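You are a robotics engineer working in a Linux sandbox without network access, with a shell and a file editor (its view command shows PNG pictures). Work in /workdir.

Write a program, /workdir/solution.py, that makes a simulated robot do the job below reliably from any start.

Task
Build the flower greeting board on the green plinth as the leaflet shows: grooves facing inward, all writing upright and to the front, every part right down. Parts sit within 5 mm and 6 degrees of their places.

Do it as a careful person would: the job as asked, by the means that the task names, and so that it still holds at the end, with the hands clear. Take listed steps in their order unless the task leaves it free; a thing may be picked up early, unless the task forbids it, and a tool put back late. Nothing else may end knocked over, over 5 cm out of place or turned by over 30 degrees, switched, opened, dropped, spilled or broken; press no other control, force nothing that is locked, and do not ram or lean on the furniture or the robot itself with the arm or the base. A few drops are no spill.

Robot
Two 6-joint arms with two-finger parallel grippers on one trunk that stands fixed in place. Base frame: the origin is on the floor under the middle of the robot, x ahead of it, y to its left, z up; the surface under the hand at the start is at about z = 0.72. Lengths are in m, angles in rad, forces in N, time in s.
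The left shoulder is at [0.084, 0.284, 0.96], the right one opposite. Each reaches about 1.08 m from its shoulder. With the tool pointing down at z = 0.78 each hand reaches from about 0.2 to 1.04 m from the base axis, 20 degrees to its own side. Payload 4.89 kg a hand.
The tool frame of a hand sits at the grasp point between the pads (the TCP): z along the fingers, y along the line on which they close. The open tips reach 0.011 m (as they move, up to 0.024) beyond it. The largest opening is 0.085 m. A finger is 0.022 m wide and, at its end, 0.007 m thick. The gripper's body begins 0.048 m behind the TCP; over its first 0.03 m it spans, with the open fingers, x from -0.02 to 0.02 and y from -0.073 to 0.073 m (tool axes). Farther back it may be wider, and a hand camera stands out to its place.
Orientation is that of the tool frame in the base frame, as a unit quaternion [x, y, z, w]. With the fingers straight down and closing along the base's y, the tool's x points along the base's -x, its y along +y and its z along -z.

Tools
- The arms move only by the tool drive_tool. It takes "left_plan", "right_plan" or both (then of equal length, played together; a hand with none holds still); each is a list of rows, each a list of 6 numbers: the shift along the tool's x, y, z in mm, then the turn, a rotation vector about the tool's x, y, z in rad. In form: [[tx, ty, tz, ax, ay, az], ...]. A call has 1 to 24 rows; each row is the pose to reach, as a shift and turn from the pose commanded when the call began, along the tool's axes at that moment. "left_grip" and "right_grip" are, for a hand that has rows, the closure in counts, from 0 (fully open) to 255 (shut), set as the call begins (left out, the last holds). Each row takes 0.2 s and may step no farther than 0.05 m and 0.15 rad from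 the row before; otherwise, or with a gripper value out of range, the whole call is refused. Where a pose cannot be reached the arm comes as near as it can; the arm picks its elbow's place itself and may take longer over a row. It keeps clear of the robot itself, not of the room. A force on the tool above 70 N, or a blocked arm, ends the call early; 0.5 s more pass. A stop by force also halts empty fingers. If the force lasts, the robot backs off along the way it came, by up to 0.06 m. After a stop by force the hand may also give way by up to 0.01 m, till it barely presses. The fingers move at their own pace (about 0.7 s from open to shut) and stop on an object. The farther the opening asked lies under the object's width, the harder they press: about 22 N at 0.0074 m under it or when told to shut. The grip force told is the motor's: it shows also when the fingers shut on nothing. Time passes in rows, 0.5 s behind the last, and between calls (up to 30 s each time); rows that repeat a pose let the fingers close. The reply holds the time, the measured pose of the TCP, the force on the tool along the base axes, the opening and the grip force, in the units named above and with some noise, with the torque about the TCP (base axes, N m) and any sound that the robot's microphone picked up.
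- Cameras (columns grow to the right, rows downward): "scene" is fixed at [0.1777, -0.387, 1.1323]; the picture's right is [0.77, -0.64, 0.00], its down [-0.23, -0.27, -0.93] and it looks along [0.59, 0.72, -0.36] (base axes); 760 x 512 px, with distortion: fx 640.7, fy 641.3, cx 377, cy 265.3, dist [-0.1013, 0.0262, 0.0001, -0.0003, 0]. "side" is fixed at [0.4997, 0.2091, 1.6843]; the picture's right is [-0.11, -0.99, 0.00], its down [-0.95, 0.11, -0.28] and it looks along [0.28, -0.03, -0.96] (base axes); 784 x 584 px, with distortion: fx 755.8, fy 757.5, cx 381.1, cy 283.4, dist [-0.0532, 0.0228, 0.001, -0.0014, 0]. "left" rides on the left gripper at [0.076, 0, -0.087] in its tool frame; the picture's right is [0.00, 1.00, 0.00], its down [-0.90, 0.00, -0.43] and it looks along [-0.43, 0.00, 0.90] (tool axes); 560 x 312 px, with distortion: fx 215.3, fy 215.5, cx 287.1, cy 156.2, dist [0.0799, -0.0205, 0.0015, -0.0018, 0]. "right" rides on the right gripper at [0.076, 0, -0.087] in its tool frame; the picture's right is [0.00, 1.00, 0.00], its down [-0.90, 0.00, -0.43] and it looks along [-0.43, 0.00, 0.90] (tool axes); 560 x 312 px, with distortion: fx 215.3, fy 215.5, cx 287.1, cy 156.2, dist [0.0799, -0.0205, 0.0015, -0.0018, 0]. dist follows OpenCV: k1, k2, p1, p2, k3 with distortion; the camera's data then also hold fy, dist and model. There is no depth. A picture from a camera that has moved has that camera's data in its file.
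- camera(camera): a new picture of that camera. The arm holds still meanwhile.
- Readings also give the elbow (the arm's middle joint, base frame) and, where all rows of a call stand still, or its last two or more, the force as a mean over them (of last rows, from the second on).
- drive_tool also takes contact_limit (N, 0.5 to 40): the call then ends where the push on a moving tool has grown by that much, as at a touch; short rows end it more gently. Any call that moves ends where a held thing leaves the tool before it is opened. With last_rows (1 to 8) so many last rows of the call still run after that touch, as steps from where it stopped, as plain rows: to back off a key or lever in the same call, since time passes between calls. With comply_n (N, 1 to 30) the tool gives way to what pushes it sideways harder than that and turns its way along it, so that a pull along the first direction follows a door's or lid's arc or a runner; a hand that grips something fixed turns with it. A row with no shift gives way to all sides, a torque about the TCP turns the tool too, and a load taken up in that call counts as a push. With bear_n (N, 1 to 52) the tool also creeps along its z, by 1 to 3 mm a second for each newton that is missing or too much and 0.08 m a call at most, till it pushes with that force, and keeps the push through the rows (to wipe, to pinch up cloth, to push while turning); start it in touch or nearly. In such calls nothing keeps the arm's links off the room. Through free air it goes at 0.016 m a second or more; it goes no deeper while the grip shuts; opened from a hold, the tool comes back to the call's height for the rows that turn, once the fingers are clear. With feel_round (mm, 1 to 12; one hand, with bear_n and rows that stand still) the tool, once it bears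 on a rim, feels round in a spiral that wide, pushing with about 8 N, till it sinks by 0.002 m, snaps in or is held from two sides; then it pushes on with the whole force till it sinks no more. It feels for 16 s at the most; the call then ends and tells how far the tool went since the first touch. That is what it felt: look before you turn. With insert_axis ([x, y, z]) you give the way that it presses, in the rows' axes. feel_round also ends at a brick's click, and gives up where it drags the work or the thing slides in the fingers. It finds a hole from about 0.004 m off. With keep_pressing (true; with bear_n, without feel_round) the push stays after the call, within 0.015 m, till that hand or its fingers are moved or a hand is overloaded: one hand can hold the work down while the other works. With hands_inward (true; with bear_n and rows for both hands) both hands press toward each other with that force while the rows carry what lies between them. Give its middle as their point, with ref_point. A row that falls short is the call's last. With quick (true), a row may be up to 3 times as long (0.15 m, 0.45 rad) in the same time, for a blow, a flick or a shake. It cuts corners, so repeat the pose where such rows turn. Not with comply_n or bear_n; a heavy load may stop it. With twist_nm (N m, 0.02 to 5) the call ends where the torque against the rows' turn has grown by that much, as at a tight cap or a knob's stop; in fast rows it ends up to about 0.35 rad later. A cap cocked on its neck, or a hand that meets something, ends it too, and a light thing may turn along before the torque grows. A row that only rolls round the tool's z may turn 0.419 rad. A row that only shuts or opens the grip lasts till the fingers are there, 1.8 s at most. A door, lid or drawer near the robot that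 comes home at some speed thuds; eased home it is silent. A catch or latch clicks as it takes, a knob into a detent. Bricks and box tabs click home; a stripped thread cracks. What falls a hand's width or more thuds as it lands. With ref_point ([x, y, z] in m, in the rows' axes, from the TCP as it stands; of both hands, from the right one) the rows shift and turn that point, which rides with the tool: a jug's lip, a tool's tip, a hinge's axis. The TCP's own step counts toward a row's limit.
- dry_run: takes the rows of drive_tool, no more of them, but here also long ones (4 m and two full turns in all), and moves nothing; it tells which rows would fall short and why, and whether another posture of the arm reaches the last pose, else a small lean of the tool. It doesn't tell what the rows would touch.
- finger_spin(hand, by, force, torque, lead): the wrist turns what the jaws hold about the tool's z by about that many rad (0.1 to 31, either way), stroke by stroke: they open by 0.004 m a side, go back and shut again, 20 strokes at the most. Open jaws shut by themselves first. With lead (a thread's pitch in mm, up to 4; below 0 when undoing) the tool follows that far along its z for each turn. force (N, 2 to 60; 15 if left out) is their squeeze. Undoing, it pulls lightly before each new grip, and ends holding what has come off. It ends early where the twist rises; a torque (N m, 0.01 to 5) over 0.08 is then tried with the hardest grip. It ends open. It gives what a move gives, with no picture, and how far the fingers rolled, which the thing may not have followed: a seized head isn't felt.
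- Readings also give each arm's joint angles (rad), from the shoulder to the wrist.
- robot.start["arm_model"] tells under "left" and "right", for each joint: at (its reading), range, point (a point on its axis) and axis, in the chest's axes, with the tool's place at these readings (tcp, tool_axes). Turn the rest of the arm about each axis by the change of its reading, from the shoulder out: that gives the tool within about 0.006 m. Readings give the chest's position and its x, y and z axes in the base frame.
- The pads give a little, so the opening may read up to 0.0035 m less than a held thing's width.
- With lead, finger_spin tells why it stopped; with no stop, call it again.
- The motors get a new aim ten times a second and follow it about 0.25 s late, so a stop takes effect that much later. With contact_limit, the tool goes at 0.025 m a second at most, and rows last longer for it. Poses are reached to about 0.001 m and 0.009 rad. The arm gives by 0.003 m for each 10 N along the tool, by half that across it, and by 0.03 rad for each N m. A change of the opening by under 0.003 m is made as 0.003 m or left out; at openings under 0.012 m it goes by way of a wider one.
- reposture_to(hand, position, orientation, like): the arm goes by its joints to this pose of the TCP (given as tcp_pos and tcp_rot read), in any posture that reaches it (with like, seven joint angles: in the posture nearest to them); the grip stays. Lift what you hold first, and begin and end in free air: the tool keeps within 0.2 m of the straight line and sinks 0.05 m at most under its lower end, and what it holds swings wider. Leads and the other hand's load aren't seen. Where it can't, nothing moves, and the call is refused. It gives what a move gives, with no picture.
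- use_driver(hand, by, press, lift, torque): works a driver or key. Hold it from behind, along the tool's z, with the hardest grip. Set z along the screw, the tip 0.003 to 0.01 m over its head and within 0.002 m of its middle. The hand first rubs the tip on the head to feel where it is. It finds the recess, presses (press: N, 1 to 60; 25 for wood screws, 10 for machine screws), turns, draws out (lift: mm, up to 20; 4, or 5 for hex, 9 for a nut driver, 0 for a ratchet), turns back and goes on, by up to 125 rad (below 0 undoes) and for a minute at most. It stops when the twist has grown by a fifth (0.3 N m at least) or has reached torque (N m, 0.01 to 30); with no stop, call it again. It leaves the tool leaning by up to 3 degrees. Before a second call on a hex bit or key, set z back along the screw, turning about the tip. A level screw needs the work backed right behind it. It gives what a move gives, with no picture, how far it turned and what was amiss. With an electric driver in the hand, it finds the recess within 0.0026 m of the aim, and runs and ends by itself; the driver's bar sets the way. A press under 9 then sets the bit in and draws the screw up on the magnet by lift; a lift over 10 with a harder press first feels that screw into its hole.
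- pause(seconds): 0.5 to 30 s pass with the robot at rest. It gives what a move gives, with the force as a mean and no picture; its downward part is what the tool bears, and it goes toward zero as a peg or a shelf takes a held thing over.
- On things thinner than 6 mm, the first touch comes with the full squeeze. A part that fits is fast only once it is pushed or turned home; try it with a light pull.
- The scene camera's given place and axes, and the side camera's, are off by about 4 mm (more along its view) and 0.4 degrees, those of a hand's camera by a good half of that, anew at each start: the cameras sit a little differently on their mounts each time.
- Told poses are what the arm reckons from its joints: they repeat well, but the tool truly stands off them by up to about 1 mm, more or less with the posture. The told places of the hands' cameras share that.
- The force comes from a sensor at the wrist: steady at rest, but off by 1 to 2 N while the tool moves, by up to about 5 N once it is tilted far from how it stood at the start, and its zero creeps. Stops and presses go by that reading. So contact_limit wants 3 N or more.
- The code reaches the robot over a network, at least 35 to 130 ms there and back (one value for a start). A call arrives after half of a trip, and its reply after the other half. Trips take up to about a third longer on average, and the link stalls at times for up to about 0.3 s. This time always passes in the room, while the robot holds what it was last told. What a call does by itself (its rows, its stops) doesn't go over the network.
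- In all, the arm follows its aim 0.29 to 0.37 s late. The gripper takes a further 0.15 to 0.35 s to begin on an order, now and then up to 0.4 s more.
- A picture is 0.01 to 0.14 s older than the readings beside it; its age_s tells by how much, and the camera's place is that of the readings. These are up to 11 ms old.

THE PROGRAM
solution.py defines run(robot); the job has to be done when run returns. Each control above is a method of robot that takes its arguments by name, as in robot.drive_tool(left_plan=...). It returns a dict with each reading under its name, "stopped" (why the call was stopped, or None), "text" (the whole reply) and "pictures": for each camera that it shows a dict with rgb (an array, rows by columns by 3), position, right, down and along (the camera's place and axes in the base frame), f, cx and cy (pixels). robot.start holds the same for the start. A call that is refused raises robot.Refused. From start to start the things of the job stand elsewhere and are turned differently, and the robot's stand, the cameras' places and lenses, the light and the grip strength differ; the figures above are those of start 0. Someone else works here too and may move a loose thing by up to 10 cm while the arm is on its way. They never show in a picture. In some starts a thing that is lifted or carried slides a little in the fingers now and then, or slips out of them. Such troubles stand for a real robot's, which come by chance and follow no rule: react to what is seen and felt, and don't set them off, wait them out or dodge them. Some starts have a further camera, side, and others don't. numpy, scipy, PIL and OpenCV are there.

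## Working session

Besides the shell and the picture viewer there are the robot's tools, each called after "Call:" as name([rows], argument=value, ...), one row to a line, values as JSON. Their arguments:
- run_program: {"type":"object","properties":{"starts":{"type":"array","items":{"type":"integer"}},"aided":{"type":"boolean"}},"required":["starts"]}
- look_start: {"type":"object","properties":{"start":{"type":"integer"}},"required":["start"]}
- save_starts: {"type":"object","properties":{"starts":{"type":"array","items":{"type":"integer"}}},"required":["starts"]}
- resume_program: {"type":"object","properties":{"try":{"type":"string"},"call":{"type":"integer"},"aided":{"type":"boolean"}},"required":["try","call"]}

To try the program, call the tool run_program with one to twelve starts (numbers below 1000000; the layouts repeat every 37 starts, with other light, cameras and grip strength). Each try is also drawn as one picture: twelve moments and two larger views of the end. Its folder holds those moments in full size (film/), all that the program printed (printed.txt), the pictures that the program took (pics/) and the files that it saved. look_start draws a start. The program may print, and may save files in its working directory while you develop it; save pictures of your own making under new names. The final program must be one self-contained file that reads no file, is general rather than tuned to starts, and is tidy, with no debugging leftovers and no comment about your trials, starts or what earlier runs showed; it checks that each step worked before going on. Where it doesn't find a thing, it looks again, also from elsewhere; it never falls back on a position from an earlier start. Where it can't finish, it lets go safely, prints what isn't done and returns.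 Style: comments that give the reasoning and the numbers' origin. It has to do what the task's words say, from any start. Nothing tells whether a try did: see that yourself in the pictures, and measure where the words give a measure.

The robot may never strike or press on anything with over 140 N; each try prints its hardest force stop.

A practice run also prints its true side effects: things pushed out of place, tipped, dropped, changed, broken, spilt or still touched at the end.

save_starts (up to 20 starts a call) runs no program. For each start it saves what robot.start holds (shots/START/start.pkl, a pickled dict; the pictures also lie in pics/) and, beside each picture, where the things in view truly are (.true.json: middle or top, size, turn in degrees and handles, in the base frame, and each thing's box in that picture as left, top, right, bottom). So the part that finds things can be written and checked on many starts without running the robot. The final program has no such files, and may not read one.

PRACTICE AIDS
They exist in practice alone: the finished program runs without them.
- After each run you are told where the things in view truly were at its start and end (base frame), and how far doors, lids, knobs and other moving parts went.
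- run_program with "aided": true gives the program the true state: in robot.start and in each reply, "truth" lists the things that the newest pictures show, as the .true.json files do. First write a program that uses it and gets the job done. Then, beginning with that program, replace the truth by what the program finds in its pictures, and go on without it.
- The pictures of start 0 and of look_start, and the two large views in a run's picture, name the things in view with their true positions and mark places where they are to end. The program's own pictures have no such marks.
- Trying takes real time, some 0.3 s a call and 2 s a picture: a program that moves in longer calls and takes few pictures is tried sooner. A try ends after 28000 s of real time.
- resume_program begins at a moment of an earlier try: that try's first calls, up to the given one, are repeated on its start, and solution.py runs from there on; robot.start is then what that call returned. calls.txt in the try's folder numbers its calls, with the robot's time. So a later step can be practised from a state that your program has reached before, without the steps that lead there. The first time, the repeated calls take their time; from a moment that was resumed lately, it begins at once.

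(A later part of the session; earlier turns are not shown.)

```bash
cd /workdir; ls; ls runs | tail -20; wc -l dev/src/*.py; cat dev/src/90_job.py
```

```text
dev
m_side0.png
m_side12.png
m_side24.png
m_side36.png
pics
runs
shots
solution.py
start0
tab.py
tab2.py
v.png
v1.png
v2.png
019_start42
019_start60
019_start66
019_start72
020_start42
020_start60
020_start66
020_start72
021_start115
021_start118
021_start121
021_start66
022_start122
022_start123
022_start124
022_start125
023_start126
023_start127
023_start128
023_start129
   178 dev/src/10_base.py
    98 dev/src/20_arm_shape.py
   121 dev/src/30_view.py
   195 dev/src/40_shapes.py
   194 dev/src/50_fit.py
   213 dev/src/60_room.py
   279 dev/src/70_arm.py
   143 dev/src/80_grasp.py
   147 dev/src/85_find.py
   603 dev/src/90_job.py
  2171 total


# ----------------------------------------------------------------------------------------- the job

class Step:
    """A part, its seat in the plinth's frame (mm), and how far it slides down to get there (mm)."""

    def __init__(self, name, shape, place, depth, axes=UPRIGHT):
        self.name, self.part = name, Thing(shape, np.eye(4))
        self.seat, self.depth = pose(np.array(place) / 1000, axes), depth / 1000
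        self.between_posts = shape in (RED_PANEL, BLUE_PANEL, CROWN)

    def costs(self, arm, plinth, obstacles):
        """What each grasp would cost this arm at each of the seats, with the plinth at that frame."""
        tools, widths, _ = grasps_of(self.part.shape)
        seats = plinth @ self.seat @ self.part.shape.symmetry
        return awkwardness(arm, seats[:, None] @ tools, widths, self.depth + HOVER, obstacles)


def leaflet_steps():
    post_foot, post_top = PLINTH_TOP - SOCKET_DEPTH, PLINTH_TOP - SOCKET_DEPTH + POST_LENGTH
    red_foot, blue_foot = PLINTH_TOP, PLINTH_TOP + PANEL_HEIGHT
    return [Step("left post", POST, (-SOCKET_X, SOCKET_Y, post_foot), SOCKET_DEPTH),
            Step("right post", POST, (SOCKET_X, SOCKET_Y, post_foot), SOCKET_DEPTH, turn(Z, np.pi)),
            Step("red panel", RED_PANEL, (0, SOCKET_Y, red_foot), post_top - red_foot),
            Step("blue panel", BLUE_PANEL, (0, SOCKET_Y, blue_foot), post_top - blue_foot),
            Step("crown", CROWN, (0, SOCKET_Y, post_top - CROWN_DEPTH), CROWN_DEPTH),
            Step("left posy", POSY, (-HOLE_X, HOLE_Y, PLINTH_TOP - HOLE_DEPTH), HOLE_DEPTH),
            Step("right posy", POSY, (HOLE_X, HOLE_Y, PLINTH_TOP - HOLE_DEPTH), HOLE_DEPTH),
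            Step("name card", CARD, (0, SLOT_Y, PLINTH_TOP - SLOT_DEPTH), SLOT_DEPTH)]


HOVER = 0.018    # a held part is measured this far above the mouth that it goes into
DOUBT = 0.002    # how well the things next to the fingers are known
LEEWAY = 0.035   # how far the plinth may be shifted: well short of the 5 cm that count as out of place


def held_belief(arm, slack=1.0):
    """A held part can slide along the pads, most easily downward, and swing between them. Across them it has
    little room, and they set it square: flat faces well, narrow edges less well, a posy's round head not at all."""
    part, pads, wobble = arm.held, arm.tool @ pose((tip_reach(arm.gap) - 0.012) * Z), 0.05
    pads = pads @ pose(axes=turn(Y, np.arctan2(pads[2, 0], pads[2, 2])))  # z as nearly up as it goes
    if part.shape is not POSY:
        hold = inverse(pads) @ part.frame
        across = hold[:3, abs(hold[1, :3]).argmax()]
        hold = pose(axes=turn(np.cross(across, Y), np.sign(across[1]))) @ hold
        part.frame = pads @ shifted(hold, -apply(hold, part.shape.middle) * Y)
        wobble = 0.025 if arm.gap > 0.036 else 0.006
    return part, pads, (0.0012 * slack, 0.001, 0.004, wobble, 0.025 * slack, wobble)


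class Job:
    def __init__(self, robot):
        self.rig = Rig(robot)
        self.finder, self.plinth, self.steps = Finder(self.rig), Thing(PLINTH, np.eye(4)), leaflet_steps()
        self.done, self.leans, self.leeway = [], [], LEEWAY

    @property
    def room(self):
        return self.rig.room

    @property
    def built(self):
        return [self.plinth] + [step.part for step in self.done]

    # ---- the plinth

    def find_plinth(self):
        """Finds the plinth anew. With parts built in, it is the whole that is looked for."""
        if not self.done:
            self.finder.find(self.plinth, height=0.07)
            if not self.plinth.sides_known:
                raise PlinthMoved("the plinth's front cannot be told")
            return
        solids = PLINTH.solids + [solid.at(step.seat) for step in self.done for solid in step.part.shape.solids]
        boxes = sum((step.part.shape.boxes.at(step.seat) for step in self.done), PLINTH.boxes)
        board = Thing(Shape("board", solids, boxes, [UPRIGHT]), self.plinth.frame)
        self.room.things = [thing for thing in self.room.things if thing not in self.built] + [board]
        try:
            views = self.finder.find(board)
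            self.plinth.frame = board.frame
        except Trouble as trouble:
            raise PlinthMoved(trouble)
        finally:
            self.room.things = [thing for thing in self.room.things if thing is not board] + self.built
            self.seat_built_parts()
        fit([resting(self.plinth)], views, self.room.furnishings(self.plinth))
        self.seat_built_parts()

    def seat_built_parts(self):
        for step in self.done:
            step.part.frame = self.plinth.frame @ step.seat

    def check_plinth(self, views, before):
        if self.finder.has_moved(self.plinth, before, views):
            self.seat_built_parts()
            raise PlinthMoved("the plinth is not where it was")

    def calibrate(self):
        """Finds out how the cameras sit: seen from all sides, the plinth must come out in one place."""
        self.find_plinth()
        views = [view for arm in self.rig.arms for view in self.rig.looks_at(
            4, self.plinth.points, viewing_distance(PLINTH), [arm], ignoring=[self.plinth])]
        blockers = self.room.furnishings(self.plinth)
        fit([resting(self.plinth)], views, blockers)
        if any(self.plinth.belied_by([view]) for view in views):
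            raise Trouble("the plinth has moved")
        fit([resting(self.plinth)], views + self.rig.fixed_views(), blockers, calibrate=True)

    def front_cost(self, frame, doubt):
        """What the parts in front of the finished board would cost to set in, were the plinth at this frame
        and all things wider by the doubt."""
        board = sum((step.part.shape.boxes.at(step.seat) for step in self.steps[:5]), PLINTH.boxes).at(frame)
        obstacles = (self.room.obstacles(self.plinth, *(step.part for step in self.steps), doubt=doubt)
                     + board.grown((doubt, doubt, 0)))
        return sum(min((step.costs(arm, frame, obstacles) + grasps_of(step.part.shape)[2]).min()
                       for arm in self.rig.arms) for step in self.steps[5:])

    def make_room(self):
        """A plinth that faces the leaflet may leave the hand too little room or reach for the posies and
        the card. Then it is drawn forward and turned, as far as that helps and the way is clear."""
        frame, others = self.plinth.frame, self.room.furnishings(*self.built) + self.room.clutter
        far_side, ways = np.sign(frame[:3, 1] @ self.room.bench[:3, 1]), []
        for swing in (0, -3, 3, -6, 6, -10, 10):  # rad for each m; 10 makes 20 degrees, of the 30 allowed
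            way = np.array([nudged(frame, (0, -far_side * by, 0, 0, 0, swing * by))
                            for by in np.arange(0, self.leeway + 0.001, 0.005)])
            gaps = PLINTH.boxes.gaps(way, others)
            ways.append(way[np.logical_and.accumulate(gaps >= min(gaps[0] - 0.001, DOUBT))])
        for room in (0.008, 0.005, DOUBT):  # to spare round the hand; as much as can be had
            if np.isfinite(self.front_cost(frame, room)):
                return
            costs = [self.front_cost(way[-1], room + 0.003) if len(way) > 2 else np.inf for way in ways]
            if any(self.push_plinth(ways[i], far_side) for i in np.argsort(costs) if np.isfinite(costs[i])):
                return

    def push_plinth(self, way, far_side):
        """Slides the plinth through these frames. It is too wide to grip, so the open fingers reach behind
        it and push; with two contacts it follows their turn. Returns whether a hand got there."""
        rig, before = self.rig, self.plinth.frame
        # The near corners of the tips go 3 mm behind the far face, half way down it. The line of a push that
        # also turns it lies off its middle by the turn for each m, times its radius of gyration squared.
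        change, behind = difference(before, way[-1]), pose(0.003 * far_side * Y)
        contact = PLINTH.size * (0, 0.5 * far_side, 0.5) + change[5] / change[1] * 0.075 ** 2 * X
        grasps = np.array([pose(contact, turn(X, -far_side * lean) @ pointing_down(side * QUARTER))
                           @ pose(-0.011 * side * far_side * X - tip_reach(FULL_GAP) * Z)
                           for lean in (0, 0.15, 0.3, 0.45) for side in (1, -1)])
        choices = [(cost, arm, grasp) for arm in rig.arms for grasp, cost in zip(
            grasps, awkwardness(arm, before @ behind @ grasps, FULL_GAP, 0.03, self.room.obstacles()))
            if np.isfinite(cost) and arm.free(way @ grasp, hand_boxes(FULL_GAP), self.room.obstacles(*self.built), 0).all()]
        for _, arm, grasp in sorted(choices, key=lambda choice: choice[0]):
            if self.reach_for(arm, self.plinth, behind @ grasp, FULL_GAP, [before @ grasp, way[-1] @ grasp]):
                last = [rig.look(name) for name in rig.cameras]
                self.fit_with_board([], last)
                self.check_plinth(last, before)
                if not rig.drive(arm, [before @ behind @ grasp], 0.005, touch=5):
                    self.leeway -= apart(before, way[-1])[0]
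                    rig.drive(arm, [way[-1] @ grasp], 0.002, touch=12)  # it slides with about 3 N
                    self.plinth.frame = arm.tool @ inverse(grasp)
                    self.seat_built_parts()
                off = shifted(arm.tool, 0.004 * far_side * before[:3, 1])
                rig.drive(arm, [off, drawn_back(off)], 0.01)
                self.find_plinth()
                return True
        return False

    def fit_with_board(self, beliefs, views, leans=()):
        """Fits parts together with the plinth, which cancels the cameras' errors between them. For each of
        the `leans`, a post is fitted along: it can do no more than tilt in its socket, from that pose."""
        beliefs = [*beliefs, resting(self.plinth)]
        for step, (lean, spread) in zip(self.steps, leans):
            step.part.frame = self.plinth.frame @ lean
            socket = step.part.frame @ pose(SOCKET_DEPTH / 2000 * Z)
            beliefs.append((step.part, socket, (0.0005, 0.0005, 0.0003, spread, spread, 0.01)))
        fit(beliefs, views, self.room.furnishings(*(belief[0] for belief in beliefs)))

    def measure_posts(self):
        """Their tops may stand some 5 mm off, more than a groove or the crown takes up. It needs looks from
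        several sides to tell."""
        before, posts = self.plinth.frame, [step.part for step in self.steps[:2]]
        points = np.concatenate([thing.points for thing in (self.plinth, *posts)])
        views = self.rig.looks_at(3, points, 0.27, self.rig.arms, ignoring=[self.plinth, *posts]) + self.rig.fixed_views()
        for _ in range(2):  # the second time round, the sockets are where the plinth was found
            self.fit_with_board([], views, [(step.seat, 0.015) for step in self.steps[:2]])
        self.check_plinth(views, before)
        self.leans = [(inverse(self.plinth.frame) @ post.frame, 0.008) for post in posts]

    def seats(self, step):
        return self.plinth.frame @ step.seat @ step.part.shape.symmetry

    def entry(self, step, seat):
        """The seat, moved so that the part meets its mouth: posts have play, so their tops are taken as seen."""
        if not step.between_posts:
            return seat
        left, right = (apply(each.part.frame, POST_LENGTH / 1000 * Z) for each in self.steps[:2])
        along = unit((right - left) * (1, 1, 0))
        along *= np.sign(along @ seat[:3, 0])
        return pose((*(left + right)[:2] / 2, seat[2, 3]), np.c_[along, np.cross(Z, along), Z])

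    def sits(self, step, views):
        """Whether the views show the part right down in its seat and the right way round.
        The limits are a little tighter than the task's 5 mm and 6 degrees."""
        shape = step.part.shape
        probe = Thing(shape, self.plinth.frame @ step.seat)
        self.room.things.remove(step.part)
        self.fit_with_board([(probe, probe.frame, SWAY)], views)
        self.room.things.append(step.part)
        seat = self.plinth.frame @ step.seat
        foot = shape.corners[shape.corners[:, 2] < 0.001]
        off = apply(probe.frame, foot) - apply(seat, foot)
        lean = np.arccos(min(probe.frame[2, 2], 1))
        scores = side_scores(probe, views, self.room.furnishings(step.part))[0] if len(shape.marks) else [0]
        good = (probe.match() > FOUND and np.linalg.norm(off[:, :2], axis=1).max() < 0.0045
                and off[:, 2].mean() < 0.0025 and lean < 0.1 and max(scores) - scores[0] < 0.12)
        if good:
            step.part.frame = probe.frame
        return good

    # ---- taking a part

    def placing_costs(self, arm, step):
        return step.costs(arm, self.plinth.frame, self.room.obstacles(step.part, doubt=DOUBT))

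    def plans(self, giver, step, hand_overs):
        """What the other arm may aim at in taking the part over, if it is to be placed after so many
        hand-overs; each as (the costs of its grasps, the room that it is to leave free on the part)."""
        tools, widths, own_costs = grasps_of(step.part.shape)
        if hand_overs > 2:  # any change of hold may open a way
            return [(own_costs + self.rig.random.random(len(tools)), Boxes())]
        costs = self.placing_costs(giver if hand_overs == 2 else self.rig.other(giver), step).min(0) + own_costs
        plans = [(costs, Boxes())] if hand_overs == 1 and np.isfinite(costs).any() else []
        while hand_overs == 2 and np.isfinite(costs).any() and len(plans) < 4:
            i = costs.argmin()
            way_in = [drawn_back(tools[i], back) for back in (0, BACK_OFF / 2, BACK_OFF)]
            plans.append((own_costs, sum((hand_boxes(opening_for(widths[i])).at(tool) for tool in way_in), Boxes())))
            costs[alike(tools, tools[i], 2)] = np.inf
        return plans

    def pick_choices(self, step, lift):
        """Grasps with which the part can be lifted and then placed or passed on: those that need the
        fewest hand-overs first, and of these the cheapest."""
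        rig, part = self.rig, step.part
        tools, widths, own_costs = grasps_of(part.shape)
        grasps = part.shape.symmetry[:, None] @ tools
        placing = np.array([self.placing_costs(arm, step) for arm in rig.arms])
        if not np.isfinite(placing).any():
< truncated lines 294-382 >
...m(), frame, arm, start, end))
        for _, frame, arm, start, end in sorted(choices, key=lambda choice: -choice[0]):
            if rig.go(arm, shifted(start, BACK_OFF * Z), [start, end]):
                rig.grip(arm, 0)
                rig.drive(arm, [shifted(start, -0.006 * Z)], 0.002, touch=4)  # the tips feel for the bench
                low = shifted(arm.tool, 0.001 * Z)
                rig.drive(arm, [low, shifted(low, end[:3, 3] - start[:3, 3])], 0.004, touch=10)
                part.frame = shifted(part.frame, arm.tool[:3, 3] - low[:3, 3])
                off = shifted(arm.tool, 0.004 * unit(start[:3, 3] - end[:3, 3]))
                rig.drive(arm, [off, shifted(off, BACK_OFF * Z)], 0.01, touch=10)
                return

    def lift(self, arm, tool):
        """Draws the held part out by feel. If it is jammed in the board, all of that (7 N) would come along,
        so then it is put back and let go. The kit's blocks are fixed and take more."""
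        low, name = arm.tool, arm.held.shape.name
        in_board = PLINTH.boxes.at(self.plinth.frame).distance(np.r_[arm.held.middle[:2], BENCH_Z]) < 0
        if self.rig.drive(arm, [tool], 0.005, touch=4.5 if in_board else 15):
            self.rig.drive(arm, [low], 0.005, touch=8)
            self.let_go(arm)
            raise Trouble(f"the {name} is stuck")

    def let_go(self, arm):
        width, arm.held = arm.gap, None
        self.rig.grip(arm, opening_for(width))
        self.rig.drive(arm, [drawn_back(arm.tool)], 0.01)

    # ---- a part in the hand

    def gauge(self, arm, views, fitter):
        """Measures how the part lies in the fingers. Some slides hardly show in the pictures, so it is taken
        to have moved little unless more fits clearly better. For the case that it has slid too far for its
        edges to be found, the pose along the pads that covers most of its colours is tried as well."""
        part, (_, pads, spread) = arm.held, held_belief(arm, 4)
        expected = part.frame
        steps = self.rig.random.normal(0, 1, (1500, 6)) * np.multiply(spread, (2, 0, 2, 1, 3, 1))
        steps[::4, 0] *= 4  # a long part may also have been taken off its middle
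        slid = np.array([nudged(pads, step) for step in steps]) @ inverse(pads) @ expected
        slid = slid[Search(part, views, self.room, 2).score(slid).argmax()]
        results = []
        for part.frame, slack, charge in ((expected, 1, 0), (expected, 4, 0.06), (slid, 4, 0.15)):
            fitter(held_belief(arm, slack))
            results.append((part.match() - charge, part.frame))
        _, part.frame = max(results, key=lambda result: result[0])
        fitter(held_belief(arm))
        if part.belied_by(views, 0.4):
            part.frame = expected
            raise Trouble(f"the {part.shape.name} cannot be made out in the fingers")

    def inspect(self, arm):
        """Has the other hand look at the held part."""
        part = arm.held
        views = [self.rig.look(arm.name)] + self.finder.look_closely(part, 2)
        self.gauge(arm, views, lambda belief: fit([belief], views, self.room.furnishings(part)))
        if not part.sides_known:
            self.finder.tell_sides(part, views, lambda: held_belief(arm))

    def hand_over(self, giver, step):
        """Passes the part to the other hand, unless a look at it shows that the giver can place it after all.
        Returns the arm that holds it."""
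        rig, part, taker = self.rig, step.part, self.rig.other(giver)
        plans = [plan for hand_overs in (1, 2, 3) for plan in self.plans(giver, step, hand_overs)]

        def options():
            """A few meetings for the first plan that has any."""
            return next(filter(None, (list(itertools.islice(meetings(rig, giver, giver.hold, giver.gap, part, *plan), 6))
                                      for plan in plans)), [])

        for _ in range(3):
            if not any(rig.go(giver, frame @ inverse(giver.hold)) for frame, _, _ in options()):
                break
            self.inspect(giver)
            if not part.sides_known:
                continue
            if self.hover_choices(giver, step):
                return giver
            for frame, grasp, width in options():
                if np.allclose(frame, part.frame) and self.reach_for(taker, part, grasp, width):
                    self.close_on(taker, part, grasp, width)
                    self.let_go(giver)
                    return taker
        raise Trouble(f"the {part.shape.name} cannot be passed to the other hand")

    def hover_choices(self, arm, step):
        """Which of the seats the arm can reach as it holds the part, the best first. The last 4 mm are left
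        out, since a part drops that far by itself."""
        tools = pose(0.004 * Z) @ self.seats(step) @ inverse(arm.hold)
        costs = awkwardness(arm, tools, arm.gap, step.depth + HOVER - 0.004, self.room.obstacles(step.part))
        return [i for i in np.argsort(costs) if np.isfinite(costs[i])]

    def line_up(self, arm, step, index, watchers, offset):
        """Corrects the hovering part till the pictures show it over its mouth, or that far off it. Returns
        the tool's pose for that at the seat's height, or None if the arm cannot get there."""
        rig = self.rig
        for _ in range(4):
            views, before = [rig.look(name) for name in watchers], self.plinth.frame
            leans = self.leans if step.between_posts else ()
            self.gauge(arm, views, lambda belief: self.fit_with_board([belief], views, leans))
            self.check_plinth(views, before)
            if index not in self.hover_choices(arm, step):
                return None
            tool = shifted(self.entry(step, self.seats(step)[index]) @ inverse(arm.hold), offset)
            hover = shifted(tool, (step.depth + HOVER) * Z)
            distance, angle = apart(arm.tool, hover)
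            rig.drive(arm, [hover], 0.01)
            if distance < 0.004 and angle < 0.04:
                break
        return tool

    def set_in(self, arm, step):
        """Carries the part to its seat and lowers it. Returns the names of the cameras that watched,
        or None if the arm cannot do it with this hold."""
        rig, part, other = self.rig, step.part, self.rig.other(arm)
        for index in self.hover_choices(arm, step)[:4]:
            tool = self.seats(step)[index] @ inverse(arm.hold)
            if rig.go(arm, shifted(tool, (step.depth + HOVER) * Z), [tool, drawn_back(tool)]):
                break
        else:
            return None
        # The part can slide along the pads, which shows best to a camera that looks across them.
        foot = apply(part.frame, part.shape.corners[part.shape.corners[:, 2] < 0.001])
        across, watchers = arm.tool[:3, 1], [arm.name, *(name for name in rig.cameras if name not in HANDS)]
        points = np.r_[foot, foot - HOVER * Z, part.points[::3]]
        if rig.look_at(points, viewing_distance(part.shape), [other], facing=[across, -across], ignoring=[part],
                       avoid=arm.sweep(lines([arm.tool, tool, drawn_back(tool)], 0.04, 0.2))):
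            watchers.append(other.name)
        # The parts slide in with hardly any force. Where one does not, it is measured again and then tried
        # 2 mm to each side. The plinth's holes are chamfered and can guide it; between the posts, force only wedges.
        for again, offset in enumerate(0.002 * np.array([0 * X, 0 * X, Y, -Y, X, -X]) @ self.plinth.frame[:3, :3].T):
            tool, firm = self.line_up(arm, step, index, watchers, offset), again and not step.between_posts
            if tool is None:
                return None
            # Once it is in, it heads for its true seat, which sets leaning posts upright.
            seated = self.seats(step)[index] @ inverse(arm.hold) if step.between_posts else tool
            if not rig.drive(arm, [shifted(tool, (step.depth - 0.008) * Z)], 0.002, touch=12 if firm else 6):
                rig.drive(arm, [shifted(seated, -0.002 * Z)], 0.004, touch=10)  # 2 mm too low presses with 7 N
            elif firm and arm.tool[2, 3] > tool[2, 3] + 0.005:
                rig.feel_down(arm)
            if arm.tool[2, 3] < tool[2, 3] + 0.005:
                self.let_go(arm)
                return watchers
            self.lift(arm, shifted(tool, (step.depth + HOVER) * Z))
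        raise PlinthMoved(f"the {step.name} does not go in")

    def set_down(self, arm):
        """Puts the held part on a free spot of the bench, by feel: nearby, and as level and as upright as
        the hold allows."""
        rig, part, shape, count = self.rig, arm.held, arm.held.shape, 3000
        leans = np.c_[rig.random.normal(0, 1, (count, 2)) * rig.random.choice((0, 0.6), (count, 1)), np.zeros(count)]
        frames = np.tile(np.eye(4), (count, 1, 1))
        frames[:, :3, :3] = ((Rotation.from_rotvec(np.outer(rig.random.uniform(-np.pi, np.pi, count), Z))
                              * Rotation.from_rotvec(leans)).as_matrix() @ rig.random.choice(shape.rests, count)
                             @ rig.random.choice(np.r_[shape.likeness, shape.symmetry], count)[:, :3, :3])
        spots = apply(self.room.bench, rig.random.uniform((0.1, 0.08, 0.02), (0.8, 0.3, 0.02), (count, 3)))
        frames[:, :3, 3] = spots - frames[:, :3, :3] @ shape.middle * (1, 1, 0)
        frames[:, 2, 3] -= (shape.corners @ frames[:, 2, :3].T).min(0)
        costs = 3 * np.linalg.norm(leans, axis=1) + np.linalg.norm(spots - part.middle, axis=1) - frames[:, 2, 2]
        tools = frames[np.argsort(costs)] @ inverse(arm.hold)
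        obstacles = self.room.obstacles(part)
        tools = tools[arm.free(tools, arm.shape, obstacles, 0.018) & (tools[:, 2, 2] < -0.2)]
        for tool in tools[arm.clearance(pose(-0.02 * Z) @ tools, hand_boxes(arm.gap), obstacles, 0.02)[1] > 0][:8]:
            if rig.go(arm, tool, [drawn_back(tool)]):
                rig.drive(arm, [shifted(tool, -0.03 * Z)], 0.002, touch=4)
                return self.let_go(arm)
        raise Trouble(f"there is no room to put the {shape.name} down")

    # ---- the steps

    def attempt(self, step):
        """One go at a step, from wherever its part is now."""
        part = step.part
        arm = next((arm for arm in self.rig.arms if arm.held is part), None)
        if not arm:
            self.make_room()
            if step.between_posts:
                self.measure_posts()
            views = self.finder.find(part)
            if np.linalg.norm(part.middle - apply(self.plinth.frame @ step.seat, part.shape.middle)) < 0.015:
                if self.sits(step, views):
                    return
            arm = self.pick(step, views)
        for hand_overs in itertools.count():
            watchers = part.sides_known and self.set_in(arm, step)
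            if watchers:
                break
            if hand_overs == 3:
                raise Trouble(f"no hold suits the {step.name}")
            arm = self.hand_over(arm, step)
        if not self.sits(step, [self.rig.look(name) for name in watchers]):
            raise Trouble(f"the {step.name} does not seem to sit right")

    def rise(self):
        """Lifts each hand out of whatever it was close to, as far as it is free to, and opens the empty
        ones, whose fingers would block their cameras' view."""
        for arm in self.rig.arms:
            obstacles = self.room.obstacles(arm.held) + self.rig.other(arm).sweep([self.rig.other(arm).tool])
            poses = line(arm.tool, shifted(arm.tool, 0.06 * Z))
            good, gaps = arm.clearance(poses, arm.shape, obstacles)
            count = np.cumprod(good & (gaps > min(gaps[0] - 0.001, MARGIN))).sum()
            if count > 1 and gaps[0] < 0.025:
                self.rig.drive(arm, [poses[count - 1]], 0.005, touch=5)
            if not arm.held and arm.gap < 0.05 and arm.free(arm.tool[None], hand_boxes(FULL_GAP), obstacles, 0.005)[0]:
                self.rig.grip(arm, FULL_GAP)

    def persist(self, action, *arguments, tries=8):
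        """Repeats an action till it gets through, clearing up after each trouble."""
        trouble, lost, held_through = None, False, 0
        for _ in range(tries):
            try:
                if trouble:
                    self.rise()
                if lost:
                    self.find_plinth()
                lost = False
                for arm in self.rig.arms:
                    if arm.held and held_through >= 3:  # a fresh grasp may do better
                        self.set_down(arm)
                return action(*arguments)
            except SETBACKS as new:
                trouble, lost = new, lost or isinstance(new, PlinthMoved)
                held_through = held_through + 1 if any(arm.held for arm in self.rig.arms) else 0
                print(f"{trouble}; trying again")
        raise trouble

    def complete(self, step):
        self.persist(self.attempt, step)
        self.done.append(step)
        self.seat_built_parts()

    def review(self):
        """The steps that no longer look right on the finished board, where later ones may have upset them.
        The crown locks the posts and panels in, and sits only if they do."""
        parts, front = [step.part for step in self.steps], -self.plinth.frame[:3, 1]
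        views = self.rig.looks_at(2, np.concatenate([part.points for part in parts]), 0.28, self.rig.arms,
                                  facing=[unit(front + 0.7 * Z)], ignoring=[self.plinth, *parts]) + self.rig.fixed_views()
        return [step for step in self.steps[4:] if not self.sits(step, views)]

    def build(self):
        # Things of one colour mask each other, so the larger ones are looked for first.
        parts = sorted((step.part for step in self.steps), key=lambda part: -part.shape.length)
        self.persist(self.finder.survey, [self.plinth, *parts], tries=3)
        self.persist(self.calibrate)
        for step in self.steps:
            self.complete(step)
        for step in self.persist(self.review):
            self.done.remove(step)
            self.complete(step)

    def withdraw(self):
        """Leaves nothing in the hands, and the hands well clear of the board."""
        for arm in self.rig.arms:
            if arm.held:
                self.set_down(arm)
        board = Boxes.spanning([(-200, -130, 0), (200, 130, 330)]).at(self.plinth.frame)
        for arm in self.rig.arms:
            self.rig.make_way(arm, board + self.rig.other(arm).sweep([self.rig.other(arm).tool]))


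def run(robot):
    job = None
    try:
        job = Job(robot)
        job.build()
    except SETBACKS as trouble:
        print(f"Stopped: {trouble}.")
    if job:
        with contextlib.suppress(*SETBACKS):
            job.persist(job.withdraw, tries=3)
    missing = [step.name for step in job.steps if step not in job.done] if job else ["anything"]
    print(f"Not done: {', '.join(missing)}." if missing else "The board is built.")
```

```bash
cd /workdir; sed -n 228,325p dev/src/90_job.py
```

```text
            return [(own_costs + self.rig.random.random(len(tools)), Boxes())]
        costs = self.placing_costs(giver if hand_overs == 2 else self.rig.other(giver), step).min(0) + own_costs
        plans = [(costs, Boxes())] if hand_overs == 1 and np.isfinite(costs).any() else []
        while hand_overs == 2 and np.isfinite(costs).any() and len(plans) < 4:
            i = costs.argmin()
            way_in = [drawn_back(tools[i], back) for back in (0, BACK_OFF / 2, BACK_OFF)]
            plans.append((own_costs, sum((hand_boxes(opening_for(widths[i])).at(tool) for tool in way_in), Boxes())))
            costs[alike(tools, tools[i], 2)] = np.inf
        return plans

    def pick_choices(self, step, lift):
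        """Grasps with which the part can be lifted and then placed or passed on: those that need the
        fewest hand-overs first, and of these the cheapest."""
        rig, part = self.rig, step.part
        tools, widths, own_costs = grasps_of(part.shape)
        grasps = part.shape.symmetry[:, None] @ tools
        placing = np.array([self.placing_costs(arm, step) for arm in rig.arms])
        if not np.isfinite(placing).any():
            raise Trouble(f"no hand has room to set the {step.name} in")
        picking = own_costs + [awkwardness(arm, part.frame @ grasps, widths, lift, self.room.obstacles(part, doubt=DOUBT))
                               for arm in rig.arms]
        for hand_overs in range(0 if part.sides_known else 1, 4):
            plans = [hand_overs and self.plans(arm, step, hand_overs) for arm in rig.arms]
            costs = picking + (1.0 if hand_overs else 0.1) * rig.random.random(picking.shape)
            costs += [[[0 if each else np.inf]] for each in plans] if hand_overs else placing.min(1, keepdims=True)
            for _ in range(10 if hand_overs else 25):
                if not np.isfinite(costs).any():
                    break
                a, s, i = np.unravel_index(costs.argmin(), costs.shape)
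                arm, grasp, width, hold = rig.arms[a], grasps[s, i], widths[i], inverse(grasps[s, i])
                costs[a, alike(grasps, grasp)] = np.inf  # should this one fail, so would those
                if hand_overs:
                    goal = next((frame @ grasp for plan in plans[a]
                                 for frame, _, _ in meetings(rig, arm, hold, width, part, *plan)), None)
                else:
                    goal = shifted(self.seats(step)[placing[a, :, i].argmin()] @ tools[i], (step.depth + HOVER) * Z)
                carried = hand_boxes(width) + part.shape.boxes.at(hold)
                if goal is not None and rig.way(arm, shifted(part.frame @ grasp, lift * Z), goal, carried,
                                                self.room.obstacles(part), part, hold):
                    yield arm, grasp, width

    def reach_for(self, arm, part, grasp, width, afterwards=()):
        """Brings the open hand to a short way before the grasp; returns whether there was a way."""
        rig, opening = self.rig, opening_for(width)
        if arm.gap > opening + 0.003:
            rig.grip(arm, opening)
        if not rig.go(arm, drawn_back(part.frame @ grasp), afterwards, other_stays=bool(rig.other(arm).held)):
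            return False
        if arm.gap < opening - 0.003:
            rig.grip(arm, opening)
        return True

    def close_on(self, arm, part, grasp, width):
        """Moves in by feel, shuts, and checks by the opening that the part is between the pads."""
        rig, tool = self.rig, part.frame @ grasp
        try:
            if rig.drive(arm, [drawn_back(tool), tool], 0.005, touch=6) and apart(arm.tool, tool)[0] > 0.004:
                raise Trouble(f"the fingers met something on their way to the {part.shape.name}")
            if tool[2, 2] < -0.98 and part.boxes.highest - tool[2, 3] + tip_reach(width) < 0.007:
                # A thin part: the tips feel for what it lies on, and allow for growing longer as they shut.
                rig.drive(arm, [drawn_back(tool, -0.012)], 0.001, touch=4)
                rig.drive(arm, [drawn_back(arm.tool, tip_reach(width) - tip_reach(arm.gap))], 0.002)
            rig.grip(arm, width - 0.01)  # 7.4 mm under the width gives the full squeeze
            if abs(arm.gap - width) > min(0.006, 0.7 * width):
                rig.grip(arm, opening_for(width))
                raise Trouble(f"the fingers missed the {part.shape.name}")
        except Trouble:
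            rig.drive(arm, [drawn_back(arm.tool)], 0.01)
            raise
        arm.held = part
        held_belief(arm)

    def pick(self, step, views):
        """Takes the part and lifts it clear; returns the arm."""
        rig, part, lift = self.rig, step.part, lift_for(step.part, self.room)
        for arm, grasp, width in self.pick_choices(step, lift):
            tool = part.frame @ grasp
            if self.reach_for(arm, part, grasp, width, [tool, shifted(tool, lift * Z)]):
                last, before = [rig.look(name) for name in rig.cameras], part.frame
                fit([(part, before, SWAY)], views + last, self.room.furnishings(part), reach=4)
                if self.finder.has_moved(part, before, last):
                    raise Trouble(f"the {part.shape.name} has moved")
                self.close_on(arm, part, grasp, width)
                self.lift(arm, shifted(arm.tool, lift * Z))
                return arm
        self.free_up(part)
        raise Trouble(f"no hand could take the {part.shape.name} where it was")

    def free_up(self, part):
        """For a part that seems hemmed in. It may have pushed its neighbours off as it fell, so these
        are measured anew; if they have stayed, the part itself is nudged."""
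        loose = [step.part for step in self.steps if step.part is not part and step not in self.done]
        near = {thing: thing.frame for thing in (self.plinth, *loose)
                if thing in self.room.things and thing.boxes.distance(part.points).min() < 0.06}
        for thing in near:
            self.find_plinth() if thing is self.plinth else self.finder.find(thing)
        if all(np.linalg.norm(thing.frame[:3, 3] - before[:3, 3]) < 0.005 for thing, before in near.items()):
            self.nudge(part)
```

```bash
cd /workdir; grep -n "STEP\|trying\|sits\|INJECT\|inject" runs/023_start128/debug.txt | head -60; cat dev/x_debug.py | head -80
```

```text
7:  53  133s STEP left post
12:  71  178s   INJECTED drop left post [735 -65 961]
14:  72  180s STEP left post
20: 113  259s  sits left post True 0.87 le45/49 sc47/47 si20/25 ri80/81 e0/0 [0.2 -0.2 -0.8 -1.2 -0.1 -9.9] [0.71 -0.00 -0.01 -0.60][0 0]
22: 113  259s STEP right post
27: 130  305s   INJECTED drop right post [782 -12 962]
29: 131  308s STEP right post
35: 170  378s  sits right post True 0.89 ri45/47 sc51/52 si8/8 le80/81 e0/0 [-0.3 -0.4 -0.7 -0.2 0.0 -19.9] [-0.00 -0.56 -0.15 -0.00][0 0]
37: 170  378s STEP red panel
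42: 198  432s   INJECTED drop red panel [678 249 911]
44: 200  437s STEP red panel
51: 247  520s  sits red panel True 0.80 le32/32 sc12/12 si19/21 ri38/39 e0/0 [0.5 0.3 -1.0 8.7 -4.0 1.4] [0.66 -0.00 0.02 -0.00][-0 2]
53: 247  520s STEP blue panel
59: 292  610s  sits blue panel True 0.85 le65/65 sc29/31 si29/30 ri48/57 e0/0 [0.5 -0.2 -1.9 5.4 -6.8 -2.0] [1.09 -0.00 0.08 -0.00][0 2]
61: 292  610s STEP crown
66: 318  668s   INJECTED drop crown [743 71 950]
68: 319  670s STEP crown
78: 393  810s  sits crown True 0.83 le66/84 sc60/69 si79/90 ri162/180 e34/49 [0.7 0.4 0.6 0.5 1.2 -0.9] None
80: 393  810s STEP left posy
85: 429  884s  sits left posy True 0.71 ri33/39 sc15/18 le30/35 e0/0 [0.2 0.2 1.5 -9.9 -7.5 1.1] None
87: 429  884s STEP right posy
92: 461  944s  sits right posy True 0.72 ri29/35 sc18/22 le31/36 e0/0 [0.3 0.0 1.4 -6.3 7.4 0.3] None
94: 461  944s STEP name card
98: 483 1000s   INJECTED drop name card [732 126 836]
100: 485 1006s STEP name card
107: 536 1114s  sits name card True 0.80 le32/33 le32/32 le27/32 e27/37 [0.4 -0.5 0.2 44.9 -1.3 1.9] [0.86 -0.00 -0.33 -0.00][0 1]
109: 542 1122s  sits crown True 0.91 le152/158 le182/191 sc95/105 e42/47 [0.2 0.2 1.0 27.1 1.3 0.3] None
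110: 542 1122s  sits left posy True 0.71 le27/30 le20/24 sc17/20 si10/11 e0/0 [0.1 0.2 0.4 -4.0 0.7 -1.2] None
111: 542 1122s  sits right posy True 0.73 le25/29 le25/26 sc20/23 si5/5 e0/0 [0.3 0.2 0.2 -1.0 -0.0 1.2] None
112: 542 1122s  sits name card True 0.78 le26/27 le21/22 sc16/16 e14/16 [0.5 -0.7 -0.4 29.0 -2.8 -2.5] [0.23 -0.00 -0.19 -0.00][-0 1]
import traceback,io,os
_run=run; DBG=[]; SPY=[None]; JOB=[None]; SNAPS=[]; _mod=Job.__module__
def NOW(): return len(CALLS)+len(LOG)
def D(*a):
    DBG.append('%4d %4.0fs '%(NOW(),SPY[0].last.get('time_s',0))+' '.join(str(x) for x in a))
    with open('debug.txt','a') as f: f.write(DBG[-1]+'\n')
def _r(x,k=1000,n=1): return '['+' '.join('%.*f'%(n,v*k) for v in np.ravel(x))+']'
_SH=[PLINTH,POST,RED_PANEL,BLUE_PANEL,CARD,CROWN,POSY,LEAFLET]
class _P(pickle.Pickler):
    def persistent_id(s,o):
        if isinstance(o,View): return ('view',o.src)
        if isinstance(o,Shape) and o in _SH: return ('shape',o.name)
        if isinstance(o,Spy): return ('robot',0)
        if isinstance(o,np.ndarray) and o.ndim==3 and o.shape[2]==3 and o.shape[0]>100: return ('robot',1)
        if isinstance(o,type) and o.__module__==_mod: return ('class',o.__name__)
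def snap(name,*a):
    if JOB[0] is None: return
    f=io.BytesIO(); _P(f).dump((JOB[0],[x for x in a if not callable(x)],{sh.name:(sh.marks,sh.slides) for sh in _SH})); SNAPS.append((NOW(),name,f.getvalue()))
VIEWS=[]
_vi=View.__init__
def _vinit(s,camera,picture,boxes):
    _vi(s,camera,picture,boxes); s.src=len(VIEWS)
    VIEWS.append((camera.name,len(LOG)-1,boxes.frames,boxes.halves,camera.gain.copy(),s.name))
View.__init__=_vinit
def terr(thing):
    key={'plinth':'plinth','red panel':'red lett','blue panel':'blue lett','post':'post','crown':'crown','posy':'posy','name card':'card'}.get(thing.shape.name)
    for l in LOG[::-1][:4]:
        T=[t for t in l.get('truth',[]) if key and key in t['name']]
        if T:
            t=min(T,key=lambda t:np.linalg.norm(thing.middle-t['centre'])); R=thing.frame[:3,:3]
            yaw=(np.degrees(np.arctan2(R[1,0],R[0,0]))-t['yaw']+180)%360-180
            return 'err%s yaw %.1f tilt %.1f/%s'%(_r(thing.middle-t['centre']),yaw,np.degrees(np.arccos(np.clip(R[2,2],-1,1))),t.get('tilt',''))
    return 'at'+_r(thing.middle,1000,0)+' tilt %.1f'%np.degrees(np.arccos(np.clip(thing.frame[2,2],-1,1)))
def per(t): return ' '.join('%s%d/%d'%((v[0] if isinstance(v,tuple) else v.camera.name)[:2],a,b) for v,(a,b,*_) in t.shown.items() if b>0)+' e%d/%d'%tuple(np.sum(list(t.shown.values()),0)[2:])
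def wrapm(cls,name,after,before=None,sn=False):
    f=getattr(cls,name)
    def g(s,*a,**k):
        if sn: snap(name,*a)
        c=before(s,*a) if before else None
        try: r=f(s,*a,**k)
        except Exception as t:
            if not hasattr(t,'told'): t.told=1; D(' !',name,t if isinstance(t,Trouble) else 'BUG '+traceback.format_exc()[-700:])
            raise
        after(s,r,c,*a,**k); return r
    setattr(cls,name,g)
def _tag(t): SPY[0].tag=t
_no=lambda *a,**k:None
wrapm(Job,'__init__',lambda s,*a:JOB.__setitem__(0,s))
wrapm(Finder,'survey',lambda s,r,c,things:D('survey',[(t.shape.name[:4],'%.2f'%t.match()) for t in s.room.things],len(s.room.clutter.frames),'cpu %.0f'%time.process_time()),lambda s,*a:_tag('bench'))
wrapm(Finder,'overview',lambda s,r,c,*a:(snap('overview',r),D(' overview',len(r))))
wrapm(Finder,'recognise',lambda s,r,c,t,v:D(' recognise',t.shape.name,r,'%.2f'%t.match(),per(t),terr(t)),sn=True)
wrapm(Finder,'find',lambda s,r,c,t,**k:D(' found',t.shape.name,t.sides_known,len(r),terr(t)),lambda s,t,*a:_tag('find '+t.shape.name))
wrapm(Job,'calibrate',lambda s,r,c:D('calibrated',[(n,_r(c.error)) for n,c in s.rig.cameras.items() if n in HANDS],'%.2f'%s.plinth.match(),terr(s.plinth)),sn=True)
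wrapm(Job,'attempt',lambda s,r,c,st:D('DONE',st.name,terr(st.part),'cpu %.0f'%time.process_time()),lambda s,st:D('STEP',st.name),sn=True)
wrapm(Job,'close_on',lambda s,r,c,arm,part,g,w:D(' closed',arm.name,'gap %.1f'%(arm.gap*1e3),'tcp',_r(g[:3,3],1000,0),'z',_r(g[:3,2],1,2),'look',per(part)[-40:],terr(part)),lambda s,*a:_tag('held'),sn=True)
wrapm(Job,'gauge',lambda s,r,c,arm,v,f:D(' gauge','%.2f'%arm.held.match(),per(arm.held),'slid',_r(difference(c,arm.hold),1000,0),terr(arm.held),'| pl %.2f'%s.plinth.match(),per(s.plinth).split()[-1]),lambda s,arm,*a:arm.hold,sn=True)
wrapm(Job,'hand_over',lambda s,r,c,g,st:D(' handed',g.name,'->',r.name),sn=True)
wrapm(Job,'set_down',lambda s,r,c,g:D(' set down'),sn=True)
wrapm(Job,'measure_posts',lambda s,r,c:D(' posts',[_r(apply(l,.173*Z)[:2]) for l,_ in s.leans],[terr(t.part)[:20] for t in s.steps[:2]],'pl %.2f'%s.plinth.match()),sn=True); wrapm(Job,'check_plinth',_no,sn=True); wrapm(Job,'lift',_no); wrapm(Job,'pick',_no,sn=True); wrapm(Job,'set_in',_no,sn=True); wrapm(Job,'withdraw',_no,sn=True)
wrapm(Job,'push_plinth',lambda s,r,c,w,f:D(' pushed',_r(difference(w[0],w[-1])),'got',_r(difference(w[0],s.plinth.frame))),sn=True); wrapm(Job,'make_room',_no,sn=True); wrapm(Job,'review',lambda s,r,c:D('review',[x.name for x in r]),sn=True)
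wrapm(Job,'nudge',lambda s,r,c,p:D(' NUDGED',_r(p.middle-c)),lambda s,p:p.middle,sn=True); wrapm(Finder,'tell_sides',_no,sn=True); wrapm(Finder,'read_print',_no,sn=True)
def _sits(s,r,c,st,v):
    p=PROBE[0]; D(' sits',st.name,r,'%.2f'%p.match(),per(p),_r(difference(s.plinth.frame@st.seat,PROBE[1])),SC[0])
PROBE=[None,None]; SC=[None]; INS=[0]
def _fwb(s,r,c,b,*a):
    if b: PROBE[:]=b[0][0],b[0][0].frame
wrapm(Job,'fit_with_board',_fwb); wrapm(Job,'sits',_sits,lambda s,*a:SC.__setitem__(0,None),sn=True)
_ts=side_scores
def side_scores(t,v,b):
    r=_ts(t,v,b); SC[0]=_r(r[0],1,2)+_r((inverse(t.frame@t.shape.likeness[r[0].argmax()])@r[1][r[0].argmax()])[[0,2],3],1000,0)
    if t is not PROBE[0]: D('  sides',t.shape.name,SC[0])
    return r
def _drv(s,r,c,arm,poses,*a,**k):
    if k.get('touch') and r: D('  felt',k['touch'],'short',_r(arm.tool[:3,3]-poses[-1][:3,3]),'F',SPY[0].last[arm.name+'_force'])
wrapm(Rig,'drive',_drv); wrapm(Rig,'feel_down',lambda s,r,c,arm:D('  FEEL',_r(arm.tool[:3,3]-c),SPY[0].last['stopped']),lambda s,arm:arm.tool[:3,3].copy())
def run(robot):
    DBG.clear(); SNAPS.clear(); VIEWS.clear(); JOB[0]=None; SPY[0]=spy=Spy(robot,side=True)
    try: _run(spy)
    except Exception: print(traceback.format_exc()[-900:]); D(traceback.format_exc())
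    D('END cpu %.0f'%time.process_time(),'rss',__import__('resource').getrusage(0).ru_maxrss//1000); snap('end'); spy.save(); pickle.dump((SNAPS,VIEWS,spy.start),open('snaps.pkl','wb'))
```

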